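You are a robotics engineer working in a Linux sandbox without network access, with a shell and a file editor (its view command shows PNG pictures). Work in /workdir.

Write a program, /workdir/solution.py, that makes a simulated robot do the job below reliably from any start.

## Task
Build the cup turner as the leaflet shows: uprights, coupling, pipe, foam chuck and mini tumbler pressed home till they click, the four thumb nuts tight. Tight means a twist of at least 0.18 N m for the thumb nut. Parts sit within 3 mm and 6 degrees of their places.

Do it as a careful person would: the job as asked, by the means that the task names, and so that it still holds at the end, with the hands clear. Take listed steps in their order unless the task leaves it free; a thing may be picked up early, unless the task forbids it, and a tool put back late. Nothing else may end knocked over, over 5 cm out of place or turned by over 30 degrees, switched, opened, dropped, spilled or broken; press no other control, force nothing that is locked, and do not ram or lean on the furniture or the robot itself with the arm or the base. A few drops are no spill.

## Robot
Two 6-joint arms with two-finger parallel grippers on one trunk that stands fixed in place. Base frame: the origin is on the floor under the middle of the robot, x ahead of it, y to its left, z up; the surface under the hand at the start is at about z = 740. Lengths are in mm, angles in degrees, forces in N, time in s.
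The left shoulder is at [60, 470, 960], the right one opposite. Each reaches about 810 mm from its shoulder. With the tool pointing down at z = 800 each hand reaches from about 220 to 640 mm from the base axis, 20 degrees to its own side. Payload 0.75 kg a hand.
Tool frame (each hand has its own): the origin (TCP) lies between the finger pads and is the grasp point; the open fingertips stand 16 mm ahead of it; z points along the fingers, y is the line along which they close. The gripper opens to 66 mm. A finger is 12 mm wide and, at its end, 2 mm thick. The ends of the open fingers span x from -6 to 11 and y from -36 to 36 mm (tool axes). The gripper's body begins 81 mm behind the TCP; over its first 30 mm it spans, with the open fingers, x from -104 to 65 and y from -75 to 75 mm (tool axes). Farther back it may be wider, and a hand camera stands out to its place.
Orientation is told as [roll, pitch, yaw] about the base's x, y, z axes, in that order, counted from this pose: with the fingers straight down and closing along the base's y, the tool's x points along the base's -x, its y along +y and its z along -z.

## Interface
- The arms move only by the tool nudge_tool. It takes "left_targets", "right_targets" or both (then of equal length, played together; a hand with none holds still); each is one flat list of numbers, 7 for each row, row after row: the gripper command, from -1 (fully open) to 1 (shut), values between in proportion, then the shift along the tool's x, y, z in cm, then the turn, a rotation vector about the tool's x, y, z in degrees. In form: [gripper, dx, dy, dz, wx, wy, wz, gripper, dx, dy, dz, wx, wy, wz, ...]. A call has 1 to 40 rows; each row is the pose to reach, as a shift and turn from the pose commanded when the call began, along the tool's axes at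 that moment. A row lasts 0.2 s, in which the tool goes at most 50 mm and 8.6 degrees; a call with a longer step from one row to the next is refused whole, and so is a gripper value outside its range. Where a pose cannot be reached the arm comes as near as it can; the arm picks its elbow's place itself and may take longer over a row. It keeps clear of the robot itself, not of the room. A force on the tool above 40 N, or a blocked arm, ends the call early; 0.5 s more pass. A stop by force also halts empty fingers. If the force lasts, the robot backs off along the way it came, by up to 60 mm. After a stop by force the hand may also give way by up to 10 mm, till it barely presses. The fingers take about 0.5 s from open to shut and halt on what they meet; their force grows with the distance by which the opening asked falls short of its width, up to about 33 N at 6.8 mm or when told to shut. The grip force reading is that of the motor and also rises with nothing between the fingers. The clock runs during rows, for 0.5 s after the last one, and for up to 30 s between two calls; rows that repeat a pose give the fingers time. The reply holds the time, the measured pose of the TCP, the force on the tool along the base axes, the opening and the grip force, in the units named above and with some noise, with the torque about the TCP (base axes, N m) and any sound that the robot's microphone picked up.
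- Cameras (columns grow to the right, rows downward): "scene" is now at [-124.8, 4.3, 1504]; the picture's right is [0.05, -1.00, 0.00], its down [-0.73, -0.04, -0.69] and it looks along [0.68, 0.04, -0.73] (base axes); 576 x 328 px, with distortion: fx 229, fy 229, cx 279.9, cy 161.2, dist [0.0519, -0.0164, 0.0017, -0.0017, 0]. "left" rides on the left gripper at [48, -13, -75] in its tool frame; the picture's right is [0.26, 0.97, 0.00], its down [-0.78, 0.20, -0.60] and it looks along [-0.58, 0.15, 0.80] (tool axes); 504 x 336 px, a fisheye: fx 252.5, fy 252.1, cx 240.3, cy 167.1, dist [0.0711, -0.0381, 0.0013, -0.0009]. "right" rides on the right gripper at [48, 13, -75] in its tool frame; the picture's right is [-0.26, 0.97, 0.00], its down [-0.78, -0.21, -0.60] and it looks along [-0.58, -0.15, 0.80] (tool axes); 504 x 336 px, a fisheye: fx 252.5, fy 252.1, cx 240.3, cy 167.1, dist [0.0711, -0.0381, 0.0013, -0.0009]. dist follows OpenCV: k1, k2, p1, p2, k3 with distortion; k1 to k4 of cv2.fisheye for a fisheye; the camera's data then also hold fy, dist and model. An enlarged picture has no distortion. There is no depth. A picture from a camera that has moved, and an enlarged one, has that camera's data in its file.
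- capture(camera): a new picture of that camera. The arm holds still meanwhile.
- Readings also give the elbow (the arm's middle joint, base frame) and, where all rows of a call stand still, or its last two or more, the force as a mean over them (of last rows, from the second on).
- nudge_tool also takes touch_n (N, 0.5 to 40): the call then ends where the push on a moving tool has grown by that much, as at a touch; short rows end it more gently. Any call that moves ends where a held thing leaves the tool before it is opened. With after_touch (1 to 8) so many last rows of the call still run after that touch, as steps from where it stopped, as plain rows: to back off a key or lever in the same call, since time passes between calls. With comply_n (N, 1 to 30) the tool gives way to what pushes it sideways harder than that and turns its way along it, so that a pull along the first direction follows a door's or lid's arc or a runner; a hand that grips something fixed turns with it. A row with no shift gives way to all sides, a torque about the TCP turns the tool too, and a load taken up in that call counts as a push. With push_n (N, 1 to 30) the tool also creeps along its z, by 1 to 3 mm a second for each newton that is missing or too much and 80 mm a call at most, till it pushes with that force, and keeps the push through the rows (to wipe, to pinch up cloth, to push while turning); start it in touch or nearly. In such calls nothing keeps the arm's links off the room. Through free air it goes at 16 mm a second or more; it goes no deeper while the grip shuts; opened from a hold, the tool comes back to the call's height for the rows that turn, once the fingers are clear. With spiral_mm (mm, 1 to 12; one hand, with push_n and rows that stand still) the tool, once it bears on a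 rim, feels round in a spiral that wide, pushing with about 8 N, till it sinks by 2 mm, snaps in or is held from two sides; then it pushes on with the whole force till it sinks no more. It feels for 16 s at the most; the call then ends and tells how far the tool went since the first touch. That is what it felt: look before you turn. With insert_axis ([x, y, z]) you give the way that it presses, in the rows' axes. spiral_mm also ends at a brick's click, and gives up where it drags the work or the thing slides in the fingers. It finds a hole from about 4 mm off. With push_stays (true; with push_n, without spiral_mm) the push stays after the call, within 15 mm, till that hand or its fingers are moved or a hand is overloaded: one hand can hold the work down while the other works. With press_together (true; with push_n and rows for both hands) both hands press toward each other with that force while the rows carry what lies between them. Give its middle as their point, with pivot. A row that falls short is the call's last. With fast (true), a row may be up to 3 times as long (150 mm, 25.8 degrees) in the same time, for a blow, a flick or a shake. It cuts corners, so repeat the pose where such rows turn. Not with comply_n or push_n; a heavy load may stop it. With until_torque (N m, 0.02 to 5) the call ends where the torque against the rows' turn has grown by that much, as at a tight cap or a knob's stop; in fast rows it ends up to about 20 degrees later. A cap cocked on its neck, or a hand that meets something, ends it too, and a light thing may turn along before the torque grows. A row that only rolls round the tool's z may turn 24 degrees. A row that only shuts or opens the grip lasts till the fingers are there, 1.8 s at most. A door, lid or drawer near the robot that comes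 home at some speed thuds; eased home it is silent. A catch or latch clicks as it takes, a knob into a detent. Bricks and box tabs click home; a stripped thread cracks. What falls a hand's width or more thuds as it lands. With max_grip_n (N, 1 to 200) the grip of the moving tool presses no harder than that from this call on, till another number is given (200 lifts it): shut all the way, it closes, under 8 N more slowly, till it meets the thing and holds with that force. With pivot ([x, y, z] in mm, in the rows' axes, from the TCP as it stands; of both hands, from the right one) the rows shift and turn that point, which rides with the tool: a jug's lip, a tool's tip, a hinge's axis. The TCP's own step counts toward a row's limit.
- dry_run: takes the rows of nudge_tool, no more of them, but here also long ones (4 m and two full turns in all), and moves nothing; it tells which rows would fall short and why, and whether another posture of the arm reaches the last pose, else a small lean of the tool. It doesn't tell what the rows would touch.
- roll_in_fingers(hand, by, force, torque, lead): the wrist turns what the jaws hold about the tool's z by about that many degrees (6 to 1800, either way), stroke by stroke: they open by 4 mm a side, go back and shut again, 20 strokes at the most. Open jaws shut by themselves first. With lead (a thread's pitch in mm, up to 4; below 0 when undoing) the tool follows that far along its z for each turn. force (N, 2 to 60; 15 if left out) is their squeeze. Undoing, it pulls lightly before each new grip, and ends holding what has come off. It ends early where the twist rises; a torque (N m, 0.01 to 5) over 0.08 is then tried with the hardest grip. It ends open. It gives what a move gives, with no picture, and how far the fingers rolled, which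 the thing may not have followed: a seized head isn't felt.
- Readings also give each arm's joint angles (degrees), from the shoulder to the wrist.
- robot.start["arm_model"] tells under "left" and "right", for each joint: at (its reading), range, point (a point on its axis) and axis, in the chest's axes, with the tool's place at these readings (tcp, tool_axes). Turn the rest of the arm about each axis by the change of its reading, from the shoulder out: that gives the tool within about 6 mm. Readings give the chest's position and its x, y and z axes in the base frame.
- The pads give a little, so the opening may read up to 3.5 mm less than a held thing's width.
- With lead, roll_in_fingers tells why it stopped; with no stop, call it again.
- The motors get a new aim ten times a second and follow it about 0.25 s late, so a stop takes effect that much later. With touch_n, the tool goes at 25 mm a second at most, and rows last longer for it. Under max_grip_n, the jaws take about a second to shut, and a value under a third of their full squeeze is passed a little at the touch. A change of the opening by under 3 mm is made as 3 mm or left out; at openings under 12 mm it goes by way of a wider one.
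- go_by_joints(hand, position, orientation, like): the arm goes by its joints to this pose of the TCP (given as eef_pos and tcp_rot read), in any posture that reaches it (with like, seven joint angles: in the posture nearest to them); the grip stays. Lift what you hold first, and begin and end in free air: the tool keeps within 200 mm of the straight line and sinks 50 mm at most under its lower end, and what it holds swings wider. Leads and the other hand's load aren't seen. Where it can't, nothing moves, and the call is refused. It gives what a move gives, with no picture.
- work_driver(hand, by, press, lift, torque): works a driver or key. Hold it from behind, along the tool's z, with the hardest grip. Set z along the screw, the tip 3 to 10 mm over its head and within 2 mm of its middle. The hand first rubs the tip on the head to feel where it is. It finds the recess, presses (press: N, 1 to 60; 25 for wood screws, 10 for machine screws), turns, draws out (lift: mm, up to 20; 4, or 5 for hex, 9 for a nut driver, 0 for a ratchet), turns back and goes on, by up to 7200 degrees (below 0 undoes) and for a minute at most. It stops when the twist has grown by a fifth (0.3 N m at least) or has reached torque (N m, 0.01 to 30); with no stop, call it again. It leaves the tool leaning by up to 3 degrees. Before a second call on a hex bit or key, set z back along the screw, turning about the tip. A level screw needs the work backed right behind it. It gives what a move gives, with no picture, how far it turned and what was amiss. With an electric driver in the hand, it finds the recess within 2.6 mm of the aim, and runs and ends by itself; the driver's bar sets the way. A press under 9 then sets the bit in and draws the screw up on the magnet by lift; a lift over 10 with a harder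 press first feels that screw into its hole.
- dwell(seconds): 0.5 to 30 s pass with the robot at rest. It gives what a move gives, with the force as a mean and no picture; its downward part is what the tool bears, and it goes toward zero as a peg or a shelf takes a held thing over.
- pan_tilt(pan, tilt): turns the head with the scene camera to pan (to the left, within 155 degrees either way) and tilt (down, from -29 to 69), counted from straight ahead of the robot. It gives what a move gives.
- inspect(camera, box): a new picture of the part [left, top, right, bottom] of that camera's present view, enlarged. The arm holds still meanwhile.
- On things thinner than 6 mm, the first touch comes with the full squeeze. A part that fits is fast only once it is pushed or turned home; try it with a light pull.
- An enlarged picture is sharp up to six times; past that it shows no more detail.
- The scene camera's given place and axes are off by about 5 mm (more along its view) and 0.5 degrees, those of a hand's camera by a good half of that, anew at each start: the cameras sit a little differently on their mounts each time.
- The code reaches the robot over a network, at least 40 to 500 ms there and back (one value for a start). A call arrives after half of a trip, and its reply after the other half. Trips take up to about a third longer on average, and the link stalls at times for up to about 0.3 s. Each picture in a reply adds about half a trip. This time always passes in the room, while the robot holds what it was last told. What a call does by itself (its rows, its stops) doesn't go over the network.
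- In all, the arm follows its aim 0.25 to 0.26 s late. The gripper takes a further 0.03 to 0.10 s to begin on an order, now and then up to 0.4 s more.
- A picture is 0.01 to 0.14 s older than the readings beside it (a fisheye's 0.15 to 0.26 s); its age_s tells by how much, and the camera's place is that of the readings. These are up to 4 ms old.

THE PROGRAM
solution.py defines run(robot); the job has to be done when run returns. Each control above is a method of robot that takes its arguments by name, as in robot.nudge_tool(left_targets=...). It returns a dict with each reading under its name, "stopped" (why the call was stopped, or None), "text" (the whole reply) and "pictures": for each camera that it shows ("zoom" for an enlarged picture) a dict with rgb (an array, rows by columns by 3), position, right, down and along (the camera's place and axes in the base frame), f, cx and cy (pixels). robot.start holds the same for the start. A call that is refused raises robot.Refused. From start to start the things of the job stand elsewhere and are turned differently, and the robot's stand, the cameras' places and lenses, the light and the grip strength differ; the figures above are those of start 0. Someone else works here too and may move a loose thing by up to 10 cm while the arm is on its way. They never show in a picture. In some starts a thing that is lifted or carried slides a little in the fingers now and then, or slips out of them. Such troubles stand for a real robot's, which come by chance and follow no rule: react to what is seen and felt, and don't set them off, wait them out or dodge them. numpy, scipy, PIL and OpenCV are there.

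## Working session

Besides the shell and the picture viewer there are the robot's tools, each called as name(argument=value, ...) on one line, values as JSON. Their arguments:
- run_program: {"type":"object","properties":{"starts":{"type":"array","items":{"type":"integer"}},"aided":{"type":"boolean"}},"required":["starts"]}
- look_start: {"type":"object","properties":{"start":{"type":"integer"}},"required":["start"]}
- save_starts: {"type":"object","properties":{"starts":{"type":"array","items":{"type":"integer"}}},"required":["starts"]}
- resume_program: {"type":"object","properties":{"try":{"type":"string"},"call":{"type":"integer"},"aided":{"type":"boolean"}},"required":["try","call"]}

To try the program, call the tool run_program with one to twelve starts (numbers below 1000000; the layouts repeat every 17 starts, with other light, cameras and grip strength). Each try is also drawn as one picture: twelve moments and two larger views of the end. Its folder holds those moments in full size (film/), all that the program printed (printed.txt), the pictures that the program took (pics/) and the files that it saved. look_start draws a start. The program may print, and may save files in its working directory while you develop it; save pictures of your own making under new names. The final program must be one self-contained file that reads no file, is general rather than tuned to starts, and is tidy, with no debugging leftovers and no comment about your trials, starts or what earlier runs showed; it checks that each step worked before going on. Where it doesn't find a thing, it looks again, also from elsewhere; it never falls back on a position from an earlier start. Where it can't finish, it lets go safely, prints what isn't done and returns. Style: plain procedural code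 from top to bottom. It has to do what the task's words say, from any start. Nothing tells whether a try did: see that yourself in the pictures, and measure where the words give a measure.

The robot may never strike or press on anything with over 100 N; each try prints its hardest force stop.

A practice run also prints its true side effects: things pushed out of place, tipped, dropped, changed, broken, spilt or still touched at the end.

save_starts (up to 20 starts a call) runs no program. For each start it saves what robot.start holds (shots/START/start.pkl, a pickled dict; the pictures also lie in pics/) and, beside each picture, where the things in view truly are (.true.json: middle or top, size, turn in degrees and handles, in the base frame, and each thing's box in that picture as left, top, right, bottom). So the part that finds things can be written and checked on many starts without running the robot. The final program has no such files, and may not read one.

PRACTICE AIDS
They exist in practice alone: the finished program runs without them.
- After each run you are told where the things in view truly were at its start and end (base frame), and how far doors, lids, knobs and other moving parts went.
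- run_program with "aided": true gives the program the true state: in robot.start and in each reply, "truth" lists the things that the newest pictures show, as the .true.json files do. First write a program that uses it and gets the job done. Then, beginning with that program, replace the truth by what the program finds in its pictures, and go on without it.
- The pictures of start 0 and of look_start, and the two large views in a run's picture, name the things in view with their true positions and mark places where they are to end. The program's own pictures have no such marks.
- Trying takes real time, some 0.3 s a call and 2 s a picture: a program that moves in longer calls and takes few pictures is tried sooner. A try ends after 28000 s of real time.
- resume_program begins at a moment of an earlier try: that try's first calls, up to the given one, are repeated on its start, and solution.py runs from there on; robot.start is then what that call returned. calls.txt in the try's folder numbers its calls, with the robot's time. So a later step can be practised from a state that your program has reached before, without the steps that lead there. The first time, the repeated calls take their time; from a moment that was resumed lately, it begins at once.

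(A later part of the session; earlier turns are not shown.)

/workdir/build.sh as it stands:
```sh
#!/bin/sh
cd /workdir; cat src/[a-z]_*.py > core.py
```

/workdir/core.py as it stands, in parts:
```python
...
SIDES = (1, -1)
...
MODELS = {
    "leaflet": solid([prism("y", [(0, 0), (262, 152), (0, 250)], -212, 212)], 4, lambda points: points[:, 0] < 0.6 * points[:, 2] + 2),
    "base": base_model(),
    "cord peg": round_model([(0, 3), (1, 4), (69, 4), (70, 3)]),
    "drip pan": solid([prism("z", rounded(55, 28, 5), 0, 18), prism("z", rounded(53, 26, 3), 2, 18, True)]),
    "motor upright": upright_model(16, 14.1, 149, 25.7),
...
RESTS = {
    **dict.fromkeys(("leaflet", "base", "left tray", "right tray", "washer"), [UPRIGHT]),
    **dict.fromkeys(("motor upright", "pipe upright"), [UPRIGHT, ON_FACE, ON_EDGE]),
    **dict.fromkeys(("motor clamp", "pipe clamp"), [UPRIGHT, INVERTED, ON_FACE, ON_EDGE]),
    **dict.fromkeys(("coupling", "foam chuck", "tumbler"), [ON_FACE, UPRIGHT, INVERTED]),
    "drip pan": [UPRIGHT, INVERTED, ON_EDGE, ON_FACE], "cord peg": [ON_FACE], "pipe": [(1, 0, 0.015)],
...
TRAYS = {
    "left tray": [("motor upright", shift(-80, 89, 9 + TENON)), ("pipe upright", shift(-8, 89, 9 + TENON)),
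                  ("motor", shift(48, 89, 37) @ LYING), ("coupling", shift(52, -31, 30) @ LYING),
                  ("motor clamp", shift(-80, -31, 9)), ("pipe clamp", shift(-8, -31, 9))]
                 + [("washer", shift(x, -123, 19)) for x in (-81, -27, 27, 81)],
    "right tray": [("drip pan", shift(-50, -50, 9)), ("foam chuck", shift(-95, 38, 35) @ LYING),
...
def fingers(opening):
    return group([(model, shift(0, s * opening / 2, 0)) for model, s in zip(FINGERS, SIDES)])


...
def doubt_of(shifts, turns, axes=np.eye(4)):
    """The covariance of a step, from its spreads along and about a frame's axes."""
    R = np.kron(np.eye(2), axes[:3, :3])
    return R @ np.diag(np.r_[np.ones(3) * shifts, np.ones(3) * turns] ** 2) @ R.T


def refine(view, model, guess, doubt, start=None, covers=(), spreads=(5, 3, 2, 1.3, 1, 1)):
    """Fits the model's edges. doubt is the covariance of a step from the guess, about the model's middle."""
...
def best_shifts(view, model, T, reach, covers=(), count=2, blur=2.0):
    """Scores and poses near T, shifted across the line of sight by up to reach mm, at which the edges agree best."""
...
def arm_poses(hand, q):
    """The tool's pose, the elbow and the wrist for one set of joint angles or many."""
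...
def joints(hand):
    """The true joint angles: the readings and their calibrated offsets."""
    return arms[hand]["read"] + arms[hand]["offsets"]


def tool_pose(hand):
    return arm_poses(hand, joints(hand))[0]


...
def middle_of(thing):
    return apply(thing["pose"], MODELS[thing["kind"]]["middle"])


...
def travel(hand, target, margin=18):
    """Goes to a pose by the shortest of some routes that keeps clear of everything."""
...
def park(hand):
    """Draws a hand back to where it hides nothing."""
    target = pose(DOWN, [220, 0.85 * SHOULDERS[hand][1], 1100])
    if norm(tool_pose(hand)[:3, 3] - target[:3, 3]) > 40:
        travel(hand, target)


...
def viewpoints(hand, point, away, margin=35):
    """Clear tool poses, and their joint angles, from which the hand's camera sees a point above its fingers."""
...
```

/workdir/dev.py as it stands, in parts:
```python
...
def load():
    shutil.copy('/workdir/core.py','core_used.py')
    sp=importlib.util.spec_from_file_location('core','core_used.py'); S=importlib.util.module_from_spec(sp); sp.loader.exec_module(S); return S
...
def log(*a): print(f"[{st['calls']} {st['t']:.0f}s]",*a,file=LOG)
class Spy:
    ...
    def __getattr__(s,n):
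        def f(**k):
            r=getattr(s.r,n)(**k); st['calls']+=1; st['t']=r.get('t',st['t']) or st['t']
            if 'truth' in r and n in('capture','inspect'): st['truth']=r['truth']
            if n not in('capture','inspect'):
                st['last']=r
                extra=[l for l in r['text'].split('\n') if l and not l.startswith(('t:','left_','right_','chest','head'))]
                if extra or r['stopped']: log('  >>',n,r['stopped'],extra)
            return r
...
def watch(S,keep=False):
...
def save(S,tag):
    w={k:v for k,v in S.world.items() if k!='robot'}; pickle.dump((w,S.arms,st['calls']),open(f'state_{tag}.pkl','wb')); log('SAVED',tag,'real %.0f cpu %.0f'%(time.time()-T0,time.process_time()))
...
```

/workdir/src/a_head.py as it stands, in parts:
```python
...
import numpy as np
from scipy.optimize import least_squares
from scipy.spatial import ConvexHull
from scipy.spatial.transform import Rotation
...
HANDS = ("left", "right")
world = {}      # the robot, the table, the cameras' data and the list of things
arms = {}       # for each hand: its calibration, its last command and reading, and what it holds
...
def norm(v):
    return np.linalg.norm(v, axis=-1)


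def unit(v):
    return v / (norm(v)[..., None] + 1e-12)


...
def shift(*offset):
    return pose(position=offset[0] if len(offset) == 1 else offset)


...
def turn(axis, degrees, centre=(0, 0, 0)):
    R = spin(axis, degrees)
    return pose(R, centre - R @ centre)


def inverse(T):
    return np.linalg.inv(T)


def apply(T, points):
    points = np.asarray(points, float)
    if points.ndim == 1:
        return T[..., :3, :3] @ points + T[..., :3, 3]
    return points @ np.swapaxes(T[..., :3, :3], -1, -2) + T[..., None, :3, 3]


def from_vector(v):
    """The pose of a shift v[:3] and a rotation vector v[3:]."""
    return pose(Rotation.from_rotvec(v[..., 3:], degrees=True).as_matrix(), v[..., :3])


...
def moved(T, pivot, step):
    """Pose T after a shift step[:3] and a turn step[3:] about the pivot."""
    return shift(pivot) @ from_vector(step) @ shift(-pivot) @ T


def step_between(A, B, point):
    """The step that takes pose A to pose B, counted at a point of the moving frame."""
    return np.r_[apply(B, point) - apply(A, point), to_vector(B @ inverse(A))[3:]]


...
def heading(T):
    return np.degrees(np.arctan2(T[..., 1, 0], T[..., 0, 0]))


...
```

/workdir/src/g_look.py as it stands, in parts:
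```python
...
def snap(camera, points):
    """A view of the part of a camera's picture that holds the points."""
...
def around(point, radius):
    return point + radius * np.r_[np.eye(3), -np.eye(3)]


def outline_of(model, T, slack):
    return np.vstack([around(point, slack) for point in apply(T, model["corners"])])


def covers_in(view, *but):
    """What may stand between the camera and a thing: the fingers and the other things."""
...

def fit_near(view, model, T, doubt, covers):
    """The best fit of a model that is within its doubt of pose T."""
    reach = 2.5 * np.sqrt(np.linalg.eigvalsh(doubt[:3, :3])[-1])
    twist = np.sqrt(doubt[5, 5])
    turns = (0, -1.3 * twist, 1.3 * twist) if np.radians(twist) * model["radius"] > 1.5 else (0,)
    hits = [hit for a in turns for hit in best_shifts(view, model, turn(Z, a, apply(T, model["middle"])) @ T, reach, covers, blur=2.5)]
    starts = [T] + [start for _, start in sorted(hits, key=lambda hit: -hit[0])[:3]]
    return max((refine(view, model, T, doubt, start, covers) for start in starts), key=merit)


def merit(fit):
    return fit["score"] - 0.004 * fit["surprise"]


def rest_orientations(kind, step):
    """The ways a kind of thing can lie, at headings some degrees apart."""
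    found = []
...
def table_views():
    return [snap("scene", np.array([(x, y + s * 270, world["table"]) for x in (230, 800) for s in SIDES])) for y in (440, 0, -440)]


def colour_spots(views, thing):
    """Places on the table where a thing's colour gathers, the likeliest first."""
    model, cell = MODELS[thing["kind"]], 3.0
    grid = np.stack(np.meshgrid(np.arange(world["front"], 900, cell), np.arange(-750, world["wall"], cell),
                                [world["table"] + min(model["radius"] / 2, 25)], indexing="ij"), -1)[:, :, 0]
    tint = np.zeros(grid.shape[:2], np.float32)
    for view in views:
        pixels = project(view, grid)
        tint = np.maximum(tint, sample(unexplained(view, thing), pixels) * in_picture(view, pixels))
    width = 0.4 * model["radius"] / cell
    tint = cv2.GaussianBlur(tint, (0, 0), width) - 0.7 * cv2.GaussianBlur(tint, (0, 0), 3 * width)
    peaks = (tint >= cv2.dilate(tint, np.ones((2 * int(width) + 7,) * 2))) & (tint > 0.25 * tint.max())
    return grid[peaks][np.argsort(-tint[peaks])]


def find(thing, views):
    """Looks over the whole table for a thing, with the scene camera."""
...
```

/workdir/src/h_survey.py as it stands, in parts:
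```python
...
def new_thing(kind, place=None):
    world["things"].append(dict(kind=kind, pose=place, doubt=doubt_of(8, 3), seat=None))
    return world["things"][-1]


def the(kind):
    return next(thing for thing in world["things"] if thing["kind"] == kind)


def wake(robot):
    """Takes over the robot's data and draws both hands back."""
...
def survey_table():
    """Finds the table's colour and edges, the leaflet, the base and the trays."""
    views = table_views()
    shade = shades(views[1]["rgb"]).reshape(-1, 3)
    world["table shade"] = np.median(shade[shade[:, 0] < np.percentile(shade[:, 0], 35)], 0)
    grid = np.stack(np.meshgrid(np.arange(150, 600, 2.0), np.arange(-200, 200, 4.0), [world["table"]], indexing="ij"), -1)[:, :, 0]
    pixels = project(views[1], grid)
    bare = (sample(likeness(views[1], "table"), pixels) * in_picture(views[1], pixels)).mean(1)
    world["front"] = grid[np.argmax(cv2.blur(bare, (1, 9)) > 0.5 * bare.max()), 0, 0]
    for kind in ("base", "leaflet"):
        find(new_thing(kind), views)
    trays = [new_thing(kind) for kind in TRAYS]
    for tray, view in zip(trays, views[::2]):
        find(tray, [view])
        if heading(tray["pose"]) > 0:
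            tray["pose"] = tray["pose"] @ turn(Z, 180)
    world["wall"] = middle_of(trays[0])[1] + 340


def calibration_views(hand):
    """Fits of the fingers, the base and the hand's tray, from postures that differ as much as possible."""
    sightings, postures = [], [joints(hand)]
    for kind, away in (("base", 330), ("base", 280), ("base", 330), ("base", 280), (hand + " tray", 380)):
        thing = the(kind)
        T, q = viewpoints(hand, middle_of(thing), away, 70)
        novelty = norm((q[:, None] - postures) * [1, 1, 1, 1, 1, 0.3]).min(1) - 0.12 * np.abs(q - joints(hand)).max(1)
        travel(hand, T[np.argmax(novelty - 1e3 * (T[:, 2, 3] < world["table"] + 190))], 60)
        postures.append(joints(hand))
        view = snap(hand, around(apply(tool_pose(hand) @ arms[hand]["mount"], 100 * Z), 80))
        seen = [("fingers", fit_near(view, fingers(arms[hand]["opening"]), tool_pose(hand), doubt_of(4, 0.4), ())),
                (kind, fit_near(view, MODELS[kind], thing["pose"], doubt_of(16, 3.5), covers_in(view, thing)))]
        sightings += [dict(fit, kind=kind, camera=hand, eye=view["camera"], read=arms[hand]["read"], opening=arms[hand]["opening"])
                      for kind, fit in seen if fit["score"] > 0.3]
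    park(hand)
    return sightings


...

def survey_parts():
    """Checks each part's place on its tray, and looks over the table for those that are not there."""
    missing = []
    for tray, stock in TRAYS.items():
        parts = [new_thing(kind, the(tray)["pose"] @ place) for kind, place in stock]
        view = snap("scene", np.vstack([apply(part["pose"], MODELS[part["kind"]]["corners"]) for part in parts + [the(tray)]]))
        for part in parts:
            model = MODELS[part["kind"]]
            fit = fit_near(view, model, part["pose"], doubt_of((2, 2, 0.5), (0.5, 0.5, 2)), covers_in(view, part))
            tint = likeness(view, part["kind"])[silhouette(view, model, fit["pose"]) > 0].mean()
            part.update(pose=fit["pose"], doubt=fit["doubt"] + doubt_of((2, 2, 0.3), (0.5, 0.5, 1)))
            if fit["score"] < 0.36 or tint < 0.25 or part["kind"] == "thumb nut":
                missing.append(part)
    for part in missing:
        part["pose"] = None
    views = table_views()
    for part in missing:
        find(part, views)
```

View /tmp/m.png

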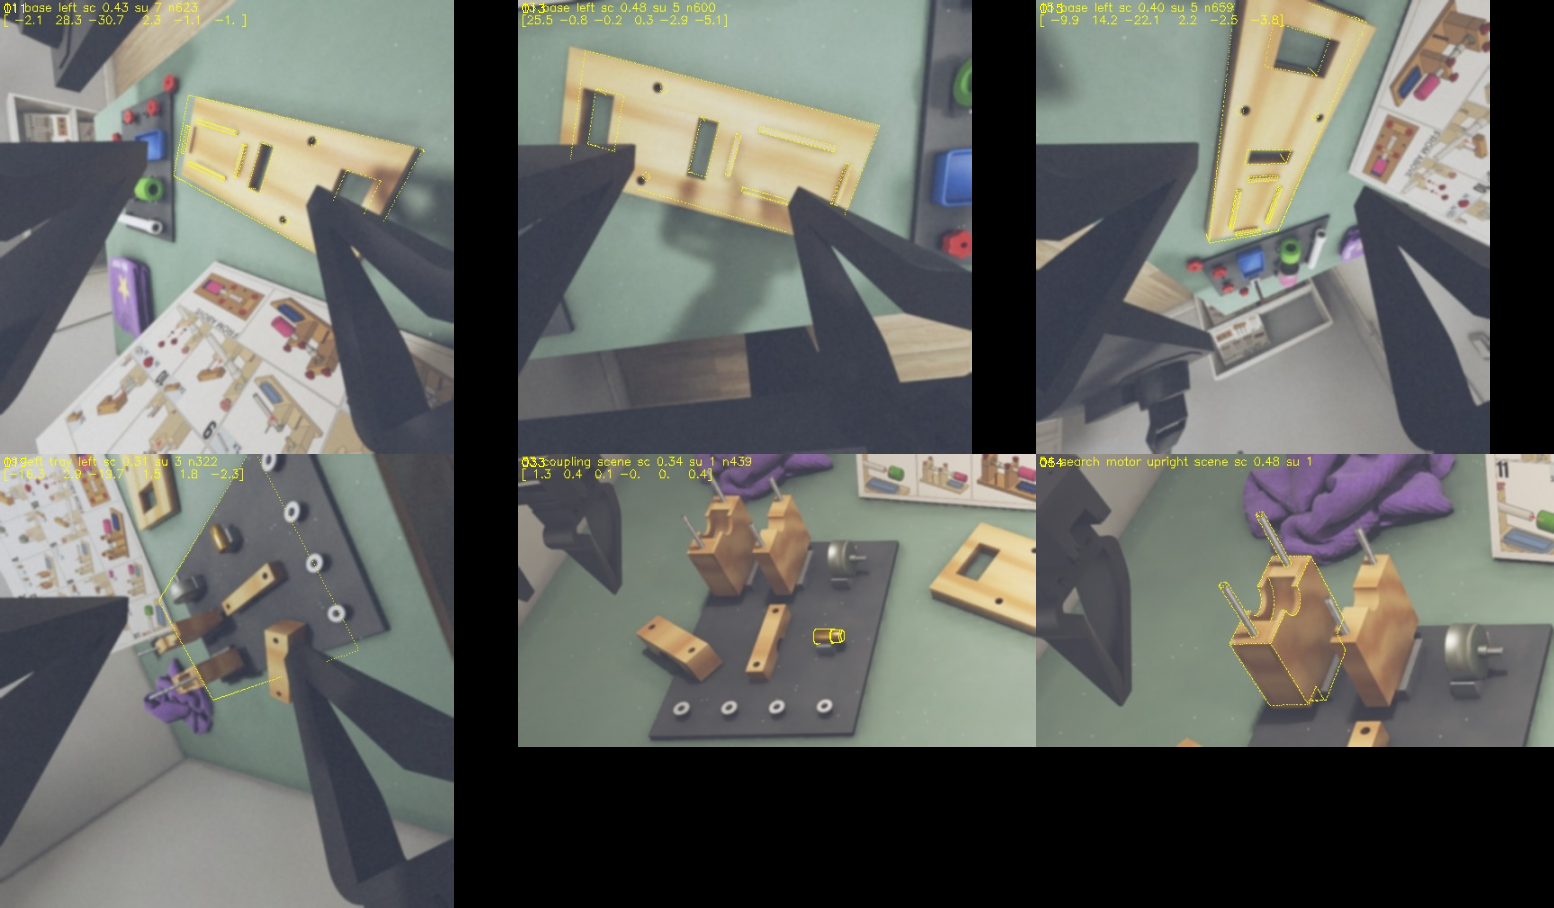

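```bash
cd /workdir; python3 - <<'E'
import re
s=open('src/h_survey.py').read()
a=s.index('def calibration_views'); b=s.index('def survey_parts')
new='''LANDMARKS = ("base", *TRAYS)
SPREADS = np.r_[([0.8] * 3 + [2.5] * 3 + [2.5] * 3 + [0.3] * 3) * 2, [6] * 3, [0.5] * 3, [20, 20, 5] * 3, 1]


def adopt(x, given):
    """Takes x as the errors in what was given: joint readings, cameras' places, landmarks' places and the table's height."""
    for k, hand in enumerate(HANDS):
        arms[hand].update(offsets=x[12 * k:12 * k + 6], mount=given[hand] @ from_vector(x[12 * k + 6:12 * k + 12]))
    world.update(scene=given["scene"] @ from_vector(x[24:30]), table=given["table"] + x[-1])
    for kind, step in zip(LANDMARKS, x[30:39].reshape(3, 3)):
        the(kind)["pose"] = shift(*(given[kind][:2, 3] + step[:2]), world["table"]) @ turn(Z, heading(given[kind]) + step[2])


def expected_pose(sighting):
    """Where the calibration puts what was sighted, in the frame of its view."""
    camera = sighting["view"]["name"]
    tool = None if camera == "scene" else arm_poses(camera, sighting["read"] + arms[camera]["offsets"])[0]
    eye = world["scene"] if camera == "scene" else tool @ arms[camera]["mount"]
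    return sighting["view"]["camera"] @ inverse(eye) @ (tool if sighting["kind"] == "fingers" else the(sighting["kind"])["pose"])


def measure(sighting, doubt):
    expected = expected_pose(sighting)
    fit = fit_near(sighting["view"], sighting["model"], expected, doubt, sighting["covers"])
    floor = doubt_of(0.1, 0.1) if sighting["kind"] == "fingers" else doubt_of(0.4, 0.12 if sighting["kind"] == "base" else 0.3)
    evidence = np.linalg.inv(fit["doubt"] + floor) * np.clip((fit["score"] - 0.3) / 0.4, 0.001, 1) ** 3
    sighting.update(pose=fit["pose"], score=fit["score"], weight=np.linalg.cholesky(evidence).T)


def adjust(x, given, sightings):
    """The errors that explain the sightings best; sightings that disagree with the rest count less."""
    def misfits(x):
        adopt(x, given)
        return np.array([s["weight"] @ step_between(s["pose"], expected_pose(s), s["model"]["middle"]) for s in sightings])

    miss = misfits(x)
    rates = np.stack([misfits(x + 0.01 * nudge) - miss for nudge in np.diag(SPREADS)], -1).reshape(-1, len(x)) / 0.01
    for tolerance in (300, 100, 30, 15, 8, 5, 4, 4):
        weight = np.repeat(1 / (1 + (norm(miss) / tolerance) ** 2), 6)
        x = x - SPREADS * np.linalg.solve(rates.T @ (rates * weight[:, None]) + np.eye(len(x)), rates.T @ (weight * miss.ravel()) + x / SPREADS)
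        miss = misfits(x)
    return x


def calibrate():
    """Looks at the fingers, the base and the trays from postures that differ as much as possible, and solves for the errors."""
    given = dict(scene=world["scene"], table=world["table"], **{hand: arms[hand]["mount"] for hand in HANDS},
                 **{kind: the(kind)["pose"] for kind in LANDMARKS})
    x, sightings = np.zeros(len(SPREADS)), []
    for kind in LANDMARKS:
        view = snap("scene", outline_of(MODELS[kind], the(kind)["pose"], 10))
        sightings.append(dict(view=view, kind=kind, model=MODELS[kind], covers=()))
        measure(sightings[-1], doubt_of(8, 2))
    for hand in HANDS:
        postures = [joints(hand)]
        for kind, away in (("base", 330), ("base", 280), ("base", 330), ("base", 280), (hand + " tray", 380)):
            T, q = viewpoints(hand, middle_of(the(kind)), away, 70)
            novelty = norm((q[:, None] - postures) * [1, 1, 1, 1, 1, 0.3]).min(1) - 0.12 * np.abs(q - joints(hand)).max(1)
            travel(hand, T[np.argmax(novelty - 1e3 * (T[:, 2, 3] < world["table"] + 190))], 60)
            postures.append(joints(hand))
            view = snap(hand, around(apply(tool_pose(hand) @ arms[hand]["mount"], 100 * Z), 80))
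            sightings += [dict(view=view, read=arms[hand]["read"], kind="fingers", model=fingers(arms[hand]["opening"]), covers=()),
                          dict(view=view, read=arms[hand]["read"], kind=kind, model=MODELS[kind], covers=covers_in(view, the(kind)))]
            measure(sightings[-2], doubt_of(4, 0.4))
            measure(sightings[-1], doubt_of(18, 3.5) if len(postures) < 4 else doubt_of(9, 1.5))
            x = adjust(x, given, sightings)
        park(hand)
    for sighting in sightings:
        if sighting["kind"] != "fingers":
            measure(sighting, doubt_of(4, 1))
    adjust(x, given, sightings)
    for kind in LANDMARKS:
        the(kind)["doubt"] = doubt_of((1, 1, 0.3), (0.1, 0.1, 0.3))


'''
s=s[:a]+new+s[b:]
s=s.replace('''    for kind in ("base", "leaflet"):
        find(new_thing(kind), views)
''','''    find(new_thing("base"), views)
    find(new_thing("leaflet"), [snap("scene", around(np.array([800, 100, world["table"] + 100]), 450))])
''')
s=s.replace('''            if fit["score"] < 0.36 or tint < 0.25 or part["kind"] == "thumb nut":''','''            if fit["score"] + 0.3 * min(tint, 0.5) < 0.42 or part["kind"] == "thumb nut":''')
open('src/h_survey.py','w').write(s)
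s=open('src/g_look.py').read()
a=s.index('def fit_near'); b=s.index('def merit')
s=s[:a]+'''def fit_near(view, model, T, doubt, covers):
    """The best fit of a model that is within its doubt of pose T."""
    reach = 2.5 * np.sqrt(np.linalg.eigvalsh(doubt[:3, :3])[-1])
    middle = apply(T, model["middle"])
    steps = np.random.default_rng(0).multivariate_normal(np.zeros(6), doubt, 12)
    sight = middle - view["camera"][:3, 3]
    steps[:, :3] = np.outer(steps[:, :3] @ unit(sight), unit(sight))
    change = (np.radians(norm(steps[:, 3:])) + norm(steps[:, :3]) / norm(sight)).mean() * model["radius"] * view["f"] / norm(sight)
    tries = [T, *moved(T, middle, np.r_[steps, -steps].reshape(2, -1, 6)[:, :int(change / 1.5)].reshape(-1, 6))] if change > 3 else [T]
    hits = [hit for guess in tries for hit in best_shifts(view, model, guess, reach, covers, blur=2.5)]
    starts = [T] + [start for _, start in sorted(hits, key=lambda hit: -hit[0])[:4]]
    best = max((refine(view, model, T, doubt, start, covers) for start in starts), key=merit)
    return max(best, refine(view, model, T, doubt, best["pose"], covers, (6, 5, 4, 3, 2, 1.3, 1, 1)), key=merit)


'''+s[b:]
s=s.replace('np.arange(world["front"], 900, cell)','np.arange(world["front"], 1150 if thing["kind"] == "leaflet" else world["front"] + 520, cell)')
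s=s.replace('[world["table"] + min(model["radius"] / 2, 25)]','[world["table"] + (model["middle"][2] if len(RESTS[thing["kind"]]) == 1 else 15)]')
s=s.replace('for x in (230, 800) for s in SIDES','for x in (world["front"] + 20, world["front"] + 560) for s in SIDES')
open('src/g_look.py','w').write(s)
s=open('src/a_head.py').read()
s=s.replace('from scipy.optimize import least_squares\n','')
open('src/a_head.py','w').write(s)
s=open('dev.py').read()
s=s.replace("'chest','head'))]","'chest','head','left joints allow','right joints allow'))]")
open('dev.py','w').write(s)
E
./build.sh
cat > solution.py <<'E'
import sys; sys.path.insert(0,'/workdir')
import dev; from dev import log,np
def run(robot):
    S=dev.load(); dev.watch(S); robot=Spy=dev.Spy(robot)
    adj=S.adjust
    def adjust(x,g,si):
        x=adj(x,g,si); dev.st['si']=si; return x
    S.adjust=adjust
    S.wake(robot); S.survey_table(); log('front',S.world['front'],S.world['table shade'].round(2).tolist())
    S.calibrate()
    for s in dev.st['si']: log('RES',s['view']['name'],s['kind'],'%.2f'%s['score'],S.step_between(s['pose'],S.expected_pose(s),s['model']['middle']))
    for h in S.HANDS: log('CAL',h,S.arms[h]['offsets'].round(2).tolist(),S.arms[h]['friction'].round(2).tolist())
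    log('CAL table',S.world['table'])
    S.survey_parts()
    for t in S.world['things']: log('THING',t['kind'],S.middle_of(t),S.heading(t['pose']).round(1),t['pose'][2,:3].round(2).tolist())
    dev.save(S,'survey')
E
python3 - <<'E'
import json,glob
for s in range(17):
    try: d=json.load(open(glob.glob(f'/workdir/shots/{s}/pics/*scene.true.json')[0]))
    except Exception as e: print(s,e, glob.glob(f'/workdir/shots/{s}/*')); continue
    th=d if isinstance(d,list) else d.get('things',d)
    for t in th:
        if t['name']=='turner base': print(s,{k:v for k,v in t.items() if k in('centre','yaw','middle','turn')})
E
```

```text
0 {'centre': [481.0, 73.0, 753.0], 'yaw': -114.0}
1 {'centre': [459.0, 58.0, 753.0], 'yaw': 15.0}
2 {'centre': [455.0, 74.0, 753.0], 'yaw': 14.0}
3 {'centre': [449.0, -3.0, 753.0], 'yaw': -13.0}
4 {'centre': [539.0, 2.0, 753.0], 'yaw': 104.0}
5 {'centre': [532.0, 120.0, 753.0], 'yaw': -91.0}
6 {'centre': [462.0, 27.0, 753.0], 'yaw': -154.0}
7 {'centre': [527.0, -2.0, 753.0], 'yaw': 63.0}
8 {'centre': [483.0, 56.0, 753.0], 'yaw': -151.0}
9 {'centre': [481.0, 89.0, 753.0], 'yaw': -15.0}
10 {'centre': [468.0, 58.0, 753.0], 'yaw': 163.0}
11 {'centre': [578.0, 138.0, 753.0], 'yaw': 147.0}
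12 {'centre': [502.0, 38.0, 753.0], 'yaw': -119.0}
13 {'centre': [591.0, 186.0, 753.0], 'yaw': 148.0}
14 {'centre': [562.0, -108.0, 753.0], 'yaw': -90.0}
15 {'centre': [449.0, 60.0, 753.0], 'yaw': 146.0}
16 {'centre': [451.0, -10.0, 753.0], 'yaw': -110.0}
```

run_program(starts=[0,7,13,14])

```text
start 0: the program ran to its end; ended at 145 s after 61 calls; force stops 0; side effects: none; picture: runs/012_start0/film.png
truly, at the start (base frame, mm): turner base middle [481.0, 73.0, 753.0], turned -114.0 degrees; motor clamp middle [390.0, 530.0, 764.0], turned -31.0 degrees; thick washer middle [308.0, 497.0, 760.0], turned 91.0 degrees; thick washer middle [309.0, 443.0, 760.0], turned 91.0 degrees; pipe clamp middle [401.0, 426.0, 760.0], turned -89.0 degrees; thick washer middle [310.0, 389.0, 760.0], turned 91.0 degrees; thick washer middle [311.0, 335.0, 760.0], turned 91.0 degrees; gear motor middle [523.0, 351.0, 777.0], turned -180.0 degrees; drip pan middle [406.0, -212.0, 758.0], turned -95.0 degrees; cord peg middle [396.0, -317.0, 786.0], turned 85.0 degrees; cord peg middle [393.0, -353.0, 786.0], turned 85.0 degrees; motor upright middle [520.0, 500.0, 823.0], turned -89.0 degrees; thumb nut middle [340.0, -174.0, 762.0], turned 85.0 degrees; thumb nut middle [306.0, -130.0, 749.0], turned 86.0 degrees; pipe upright middle [521.0, 428.0, 816.0], turned -89.0 degrees; thumb nut middle [330.0, -282.0, 762.0], turned 85.0 degrees
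truly, at the end (base frame, mm): turner base middle [481.0, 73.0, 753.0], turned -114.0 degrees; motor clamp middle [390.0, 530.0, 764.0], turned -31.0 degrees; thick washer middle [308.0, 497.0, 760.0], turned 91.0 degrees; thick washer middle [309.0, 443.0, 760.0], turned 91.0 degrees; pipe clamp middle [401.0, 426.0, 760.0], turned -89.0 degrees; thick washer middle [310.0, 389.0, 760.0], turned 91.0 degrees; thick washer middle [311.0, 335.0, 760.0], turned 91.0 degrees; gear motor middle [523.0, 351.0, 777.0], turned -180.0 degrees; drip pan middle [406.0, -212.0, 758.0], turned -95.0 degrees; cord peg middle [396.0, -317.0, 786.0], turned 85.0 degrees; cord peg middle [393.0, -353.0, 786.0], turned 85.0 degrees; motor upright middle [520.0, 500.0, 823.0], turned -89.0 degrees; thumb nut middle [340.0, -174.0, 762.0], turned 85.0 degrees; thumb nut middle [306.0, -130.0, 749.0], turned 86.0 degrees; pipe upright middle [521.0, 428.0, 816.0], turned -89.0 degrees; thumb nut middle [330.0, -282.0, 762.0], turned 85.0 degrees

start 7: the program ran to its end; ended at 103 s after 54 calls; force stops 0; side effects: none; picture: runs/012_start7/film.png
truly, at the start (base frame, mm): turner base middle [527.0, -2.0, 753.0], turned 63.0 degrees; motor clamp middle [529.0, 363.0, 767.0], turned -95.0 degrees; thick washer middle [423.0, 391.0, 760.0], turned 90.0 degrees; thick washer middle [423.0, 337.0, 760.0], turned 90.0 degrees; pipe clamp middle [515.0, 318.0, 760.0], turned -90.0 degrees; gear motor middle [635.0, 241.0, 777.0], turned 179.0 degrees; drip pan middle [497.0, -300.0, 758.0], turned -90.0 degrees; cord peg middle [497.0, -406.0, 786.0], turned 90.0 degrees; cord peg middle [497.0, -442.0, 786.0], turned 90.0 degrees; motor upright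 middle [641.0, 524.0, 756.0], turned -130.0 degrees; thumb nut middle [402.0, -237.0, 757.0], turned -40.0 degrees; thumb nut middle [442.0, -321.0, 759.0], turned -162.0 degrees; pipe upright middle [635.0, 318.0, 816.0], turned -90.0 degrees; thumb nut middle [398.0, -372.0, 757.0], turned 3.0 degrees; thumb nut middle [396.0, -474.0, 749.0], turned -177.0 degrees; brass coupling middle [515.0, 242.0, 770.0], turned 179.0 degrees
truly, at the end (base frame, mm): turner base middle [527.0, -2.0, 753.0], turned 63.0 degrees; motor clamp middle [529.0, 363.0, 767.0], turned -95.0 degrees; thick washer middle [423.0, 391.0, 760.0], turned 90.0 degrees; thick washer middle [423.0, 337.0, 760.0], turned 90.0 degrees; pipe clamp middle [515.0, 318.0, 760.0], turned -90.0 degrees; thick washer middle [423.0, 283.0, 760.0], turned 90.0 degrees; thick washer middle [423.0, 229.0, 760.0], turned 90.0 degrees; gear motor middle [635.0, 241.0, 777.0], turned 179.0 degrees; drip pan middle [497.0, -300.0, 758.0], turned -90.0 degrees; cord peg middle [497.0, -406.0, 786.0], turned 90.0 degrees; cord peg middle [497.0, -442.0, 786.0], turned 90.0 degrees; motor upright middle [641.0, 524.0, 756.0], turned -130.0 degrees; thumb nut middle [402.0, -237.0, 757.0], turned -40.0 degrees; thumb nut middle [442.0, -321.0, 759.0], turned -162.0 degrees; pipe upright middle [635.0, 318.0, 816.0], turned -90.0 degrees; thumb nut middle [398.0, -372.0, 757.0], turned 3.0 degrees

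start 13: the program ran to its end; ended at 109 s after 59 calls; force stops 0; side effects: none; picture: runs/012_start13/film.png
truly, at the start (base frame, mm): turner base middle [591.0, 186.0, 753.0], turned 148.0 degrees; motor clamp middle [576.0, 550.0, 767.0], turned -40.0 degrees; pipe clamp middle [565.0, 468.0, 760.0], turned -90.0 degrees; thick washer middle [473.0, 433.0, 760.0], turned 90.0 degrees; thick washer middle [473.0, 379.0, 760.0], turned 90.0 degrees; gear motor middle [685.0, 391.0, 777.0], turned 179.0 degrees; drip pan middle [550.0, -158.0, 758.0], turned -90.0 degrees; cord peg middle [551.0, -264.0, 786.0], turned 90.0 degrees; cord peg middle [551.0, -300.0, 786.0], turned 90.0 degrees; motor upright middle [685.0, 540.0, 823.0], turned -90.0 degrees; thumb nut middle [473.0, -58.0, 748.0], turned 154.0 degrees; thumb nut middle [410.0, -157.0, 748.0], turned 0.0 degrees; pipe upright middle [685.0, 468.0, 816.0], turned -90.0 degrees; thumb nut middle [481.0, -236.0, 762.0], turned 90.0 degrees; thumb nut middle [460.0, -286.0, 757.0], turned 151.0 degrees; brass coupling middle [565.0, 392.0, 770.0], turned 179.0 degrees
truly, at the end (base frame, mm): turner base middle [591.0, 186.0, 753.0], turned 148.0 degrees; motor clamp middle [576.0, 550.0, 767.0], turned -40.0 degrees; pipe clamp middle [565.0, 468.0, 760.0], turned -90.0 degrees; thick washer middle [473.0, 379.0, 760.0], turned 90.0 degrees; gear motor middle [685.0, 391.0, 777.0], turned 179.0 degrees; drip pan middle [550.0, -158.0, 758.0], turned -90.0 degrees; cord peg middle [551.0, -264.0, 786.0], turned 90.0 degrees; cord peg middle [551.0, -300.0, 786.0], turned 90.0 degrees; motor upright middle [685.0, 540.0, 823.0], turned -90.0 degrees; thumb nut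 middle [473.0, -58.0, 748.0], turned 154.0 degrees; thumb nut middle [410.0, -157.0, 748.0], turned 0.0 degrees; pipe upright middle [685.0, 468.0, 816.0], turned -90.0 degrees; thumb nut middle [481.0, -236.0, 762.0], turned 90.0 degrees; thumb nut middle [460.0, -286.0, 757.0], turned 151.0 degrees; brass coupling middle [565.0, 392.0, 770.0], turned 179.0 degrees; turner pipe middle [716.0, -205.0, 772.0], turned 0.0 degrees

start 14: the program crashed; ended at 0 s after 0 calls; force stops 0; side effects: none; picture: runs/012_start14/film.png
truly, at the start (base frame, mm): turner base middle [562.0, -108.0, 753.0], turned -90.0 degrees; motor clamp middle [457.0, 385.0, 764.0], turned -141.0 degrees; thick washer middle [373.0, 341.0, 760.0], turned 90.0 degrees; thick washer middle [373.0, 287.0, 760.0], turned 90.0 degrees; pipe clamp middle [318.0, 304.0, 750.0], turned -1.0 degrees; thick washer middle [373.0, 233.0, 760.0], turned 90.0 degrees; thick washer middle [373.0, 179.0, 760.0], turned 90.0 degrees; gear motor middle [585.0, 191.0, 777.0], turned 179.0 degrees; drip pan middle [462.0, -365.0, 758.0], turned -92.0 degrees; cord peg middle [458.0, -471.0, 786.0], turned 88.0 degrees; cord peg middle [457.0, -507.0, 786.0], turned 88.0 degrees; motor upright middle [644.0, 353.0, 823.0], turned 11.0 degrees; thumb nut middle [363.0, -287.0, 749.0], turned -59.0 degrees; thumb nut middle [392.0, -385.0, 762.0], turned 88.0 degrees; pipe upright middle [585.0, 268.0, 816.0], turned -90.0 degrees; thumb nut middle [372.0, -443.0, 758.0], turned -134.0 degrees
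truly, at the end (base frame, mm): turner base middle [562.0, -108.0, 753.0], turned -90.0 degrees; motor clamp middle [457.0, 385.0, 764.0], turned -141.0 degrees; thick washer middle [373.0, 341.0, 760.0], turned 90.0 degrees; thick washer middle [373.0, 287.0, 760.0], turned 90.0 degrees; pipe clamp middle [318.0, 304.0, 750.0], turned -1.0 degrees; thick washer middle [373.0, 233.0, 760.0], turned 90.0 degrees; thick washer middle [373.0, 179.0, 760.0], turned 90.0 degrees; gear motor middle [585.0, 191.0, 777.0], turned 179.0 degrees; drip pan middle [462.0, -365.0, 758.0], turned -92.0 degrees; cord peg middle [458.0, -471.0, 786.0], turned 88.0 degrees; cord peg middle [457.0, -507.0, 786.0], turned 88.0 degrees; motor upright middle [644.0, 353.0, 823.0], turned 11.0 degrees; thumb nut middle [363.0, -287.0, 749.0], turned -59.0 degrees; thumb nut middle [392.0, -385.0, 762.0], turned 88.0 degrees; pipe upright middle [585.0, 268.0, 816.0], turned -90.0 degrees; thumb nut middle [372.0, -443.0, 758.0], turned -134.0 degrees
Traceback (most recent call last):
  File "solution.py", line 9, in run
    S.wake(robot); S.survey_table(); log('front',S.world['front'],S.world['table shade'].round(2).tolist())
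    ~~~~~~^^^^^^^
  File "/workdir/runs/012_start14/core_used.py", line 994, in wake
    glide(hand, shift(0, 0, max(1040 - tool_pose(hand)[2, 3], 5)) @ tool_pose(hand))
    ~~~~~^^^^^^^^^^^^^^^^^^^^^^^^^^^^^^^^^^^^^^^^^^^^^^^^^^^^^^^^^^^^^^^^^^^^^^^^^^^
  File "/workdir/runs/012_start14/core_used.py", line 642, in glide
    raise Setback("the arm can't go there in a straight line")
core.Setback: the arm can't go there in a straight line
```

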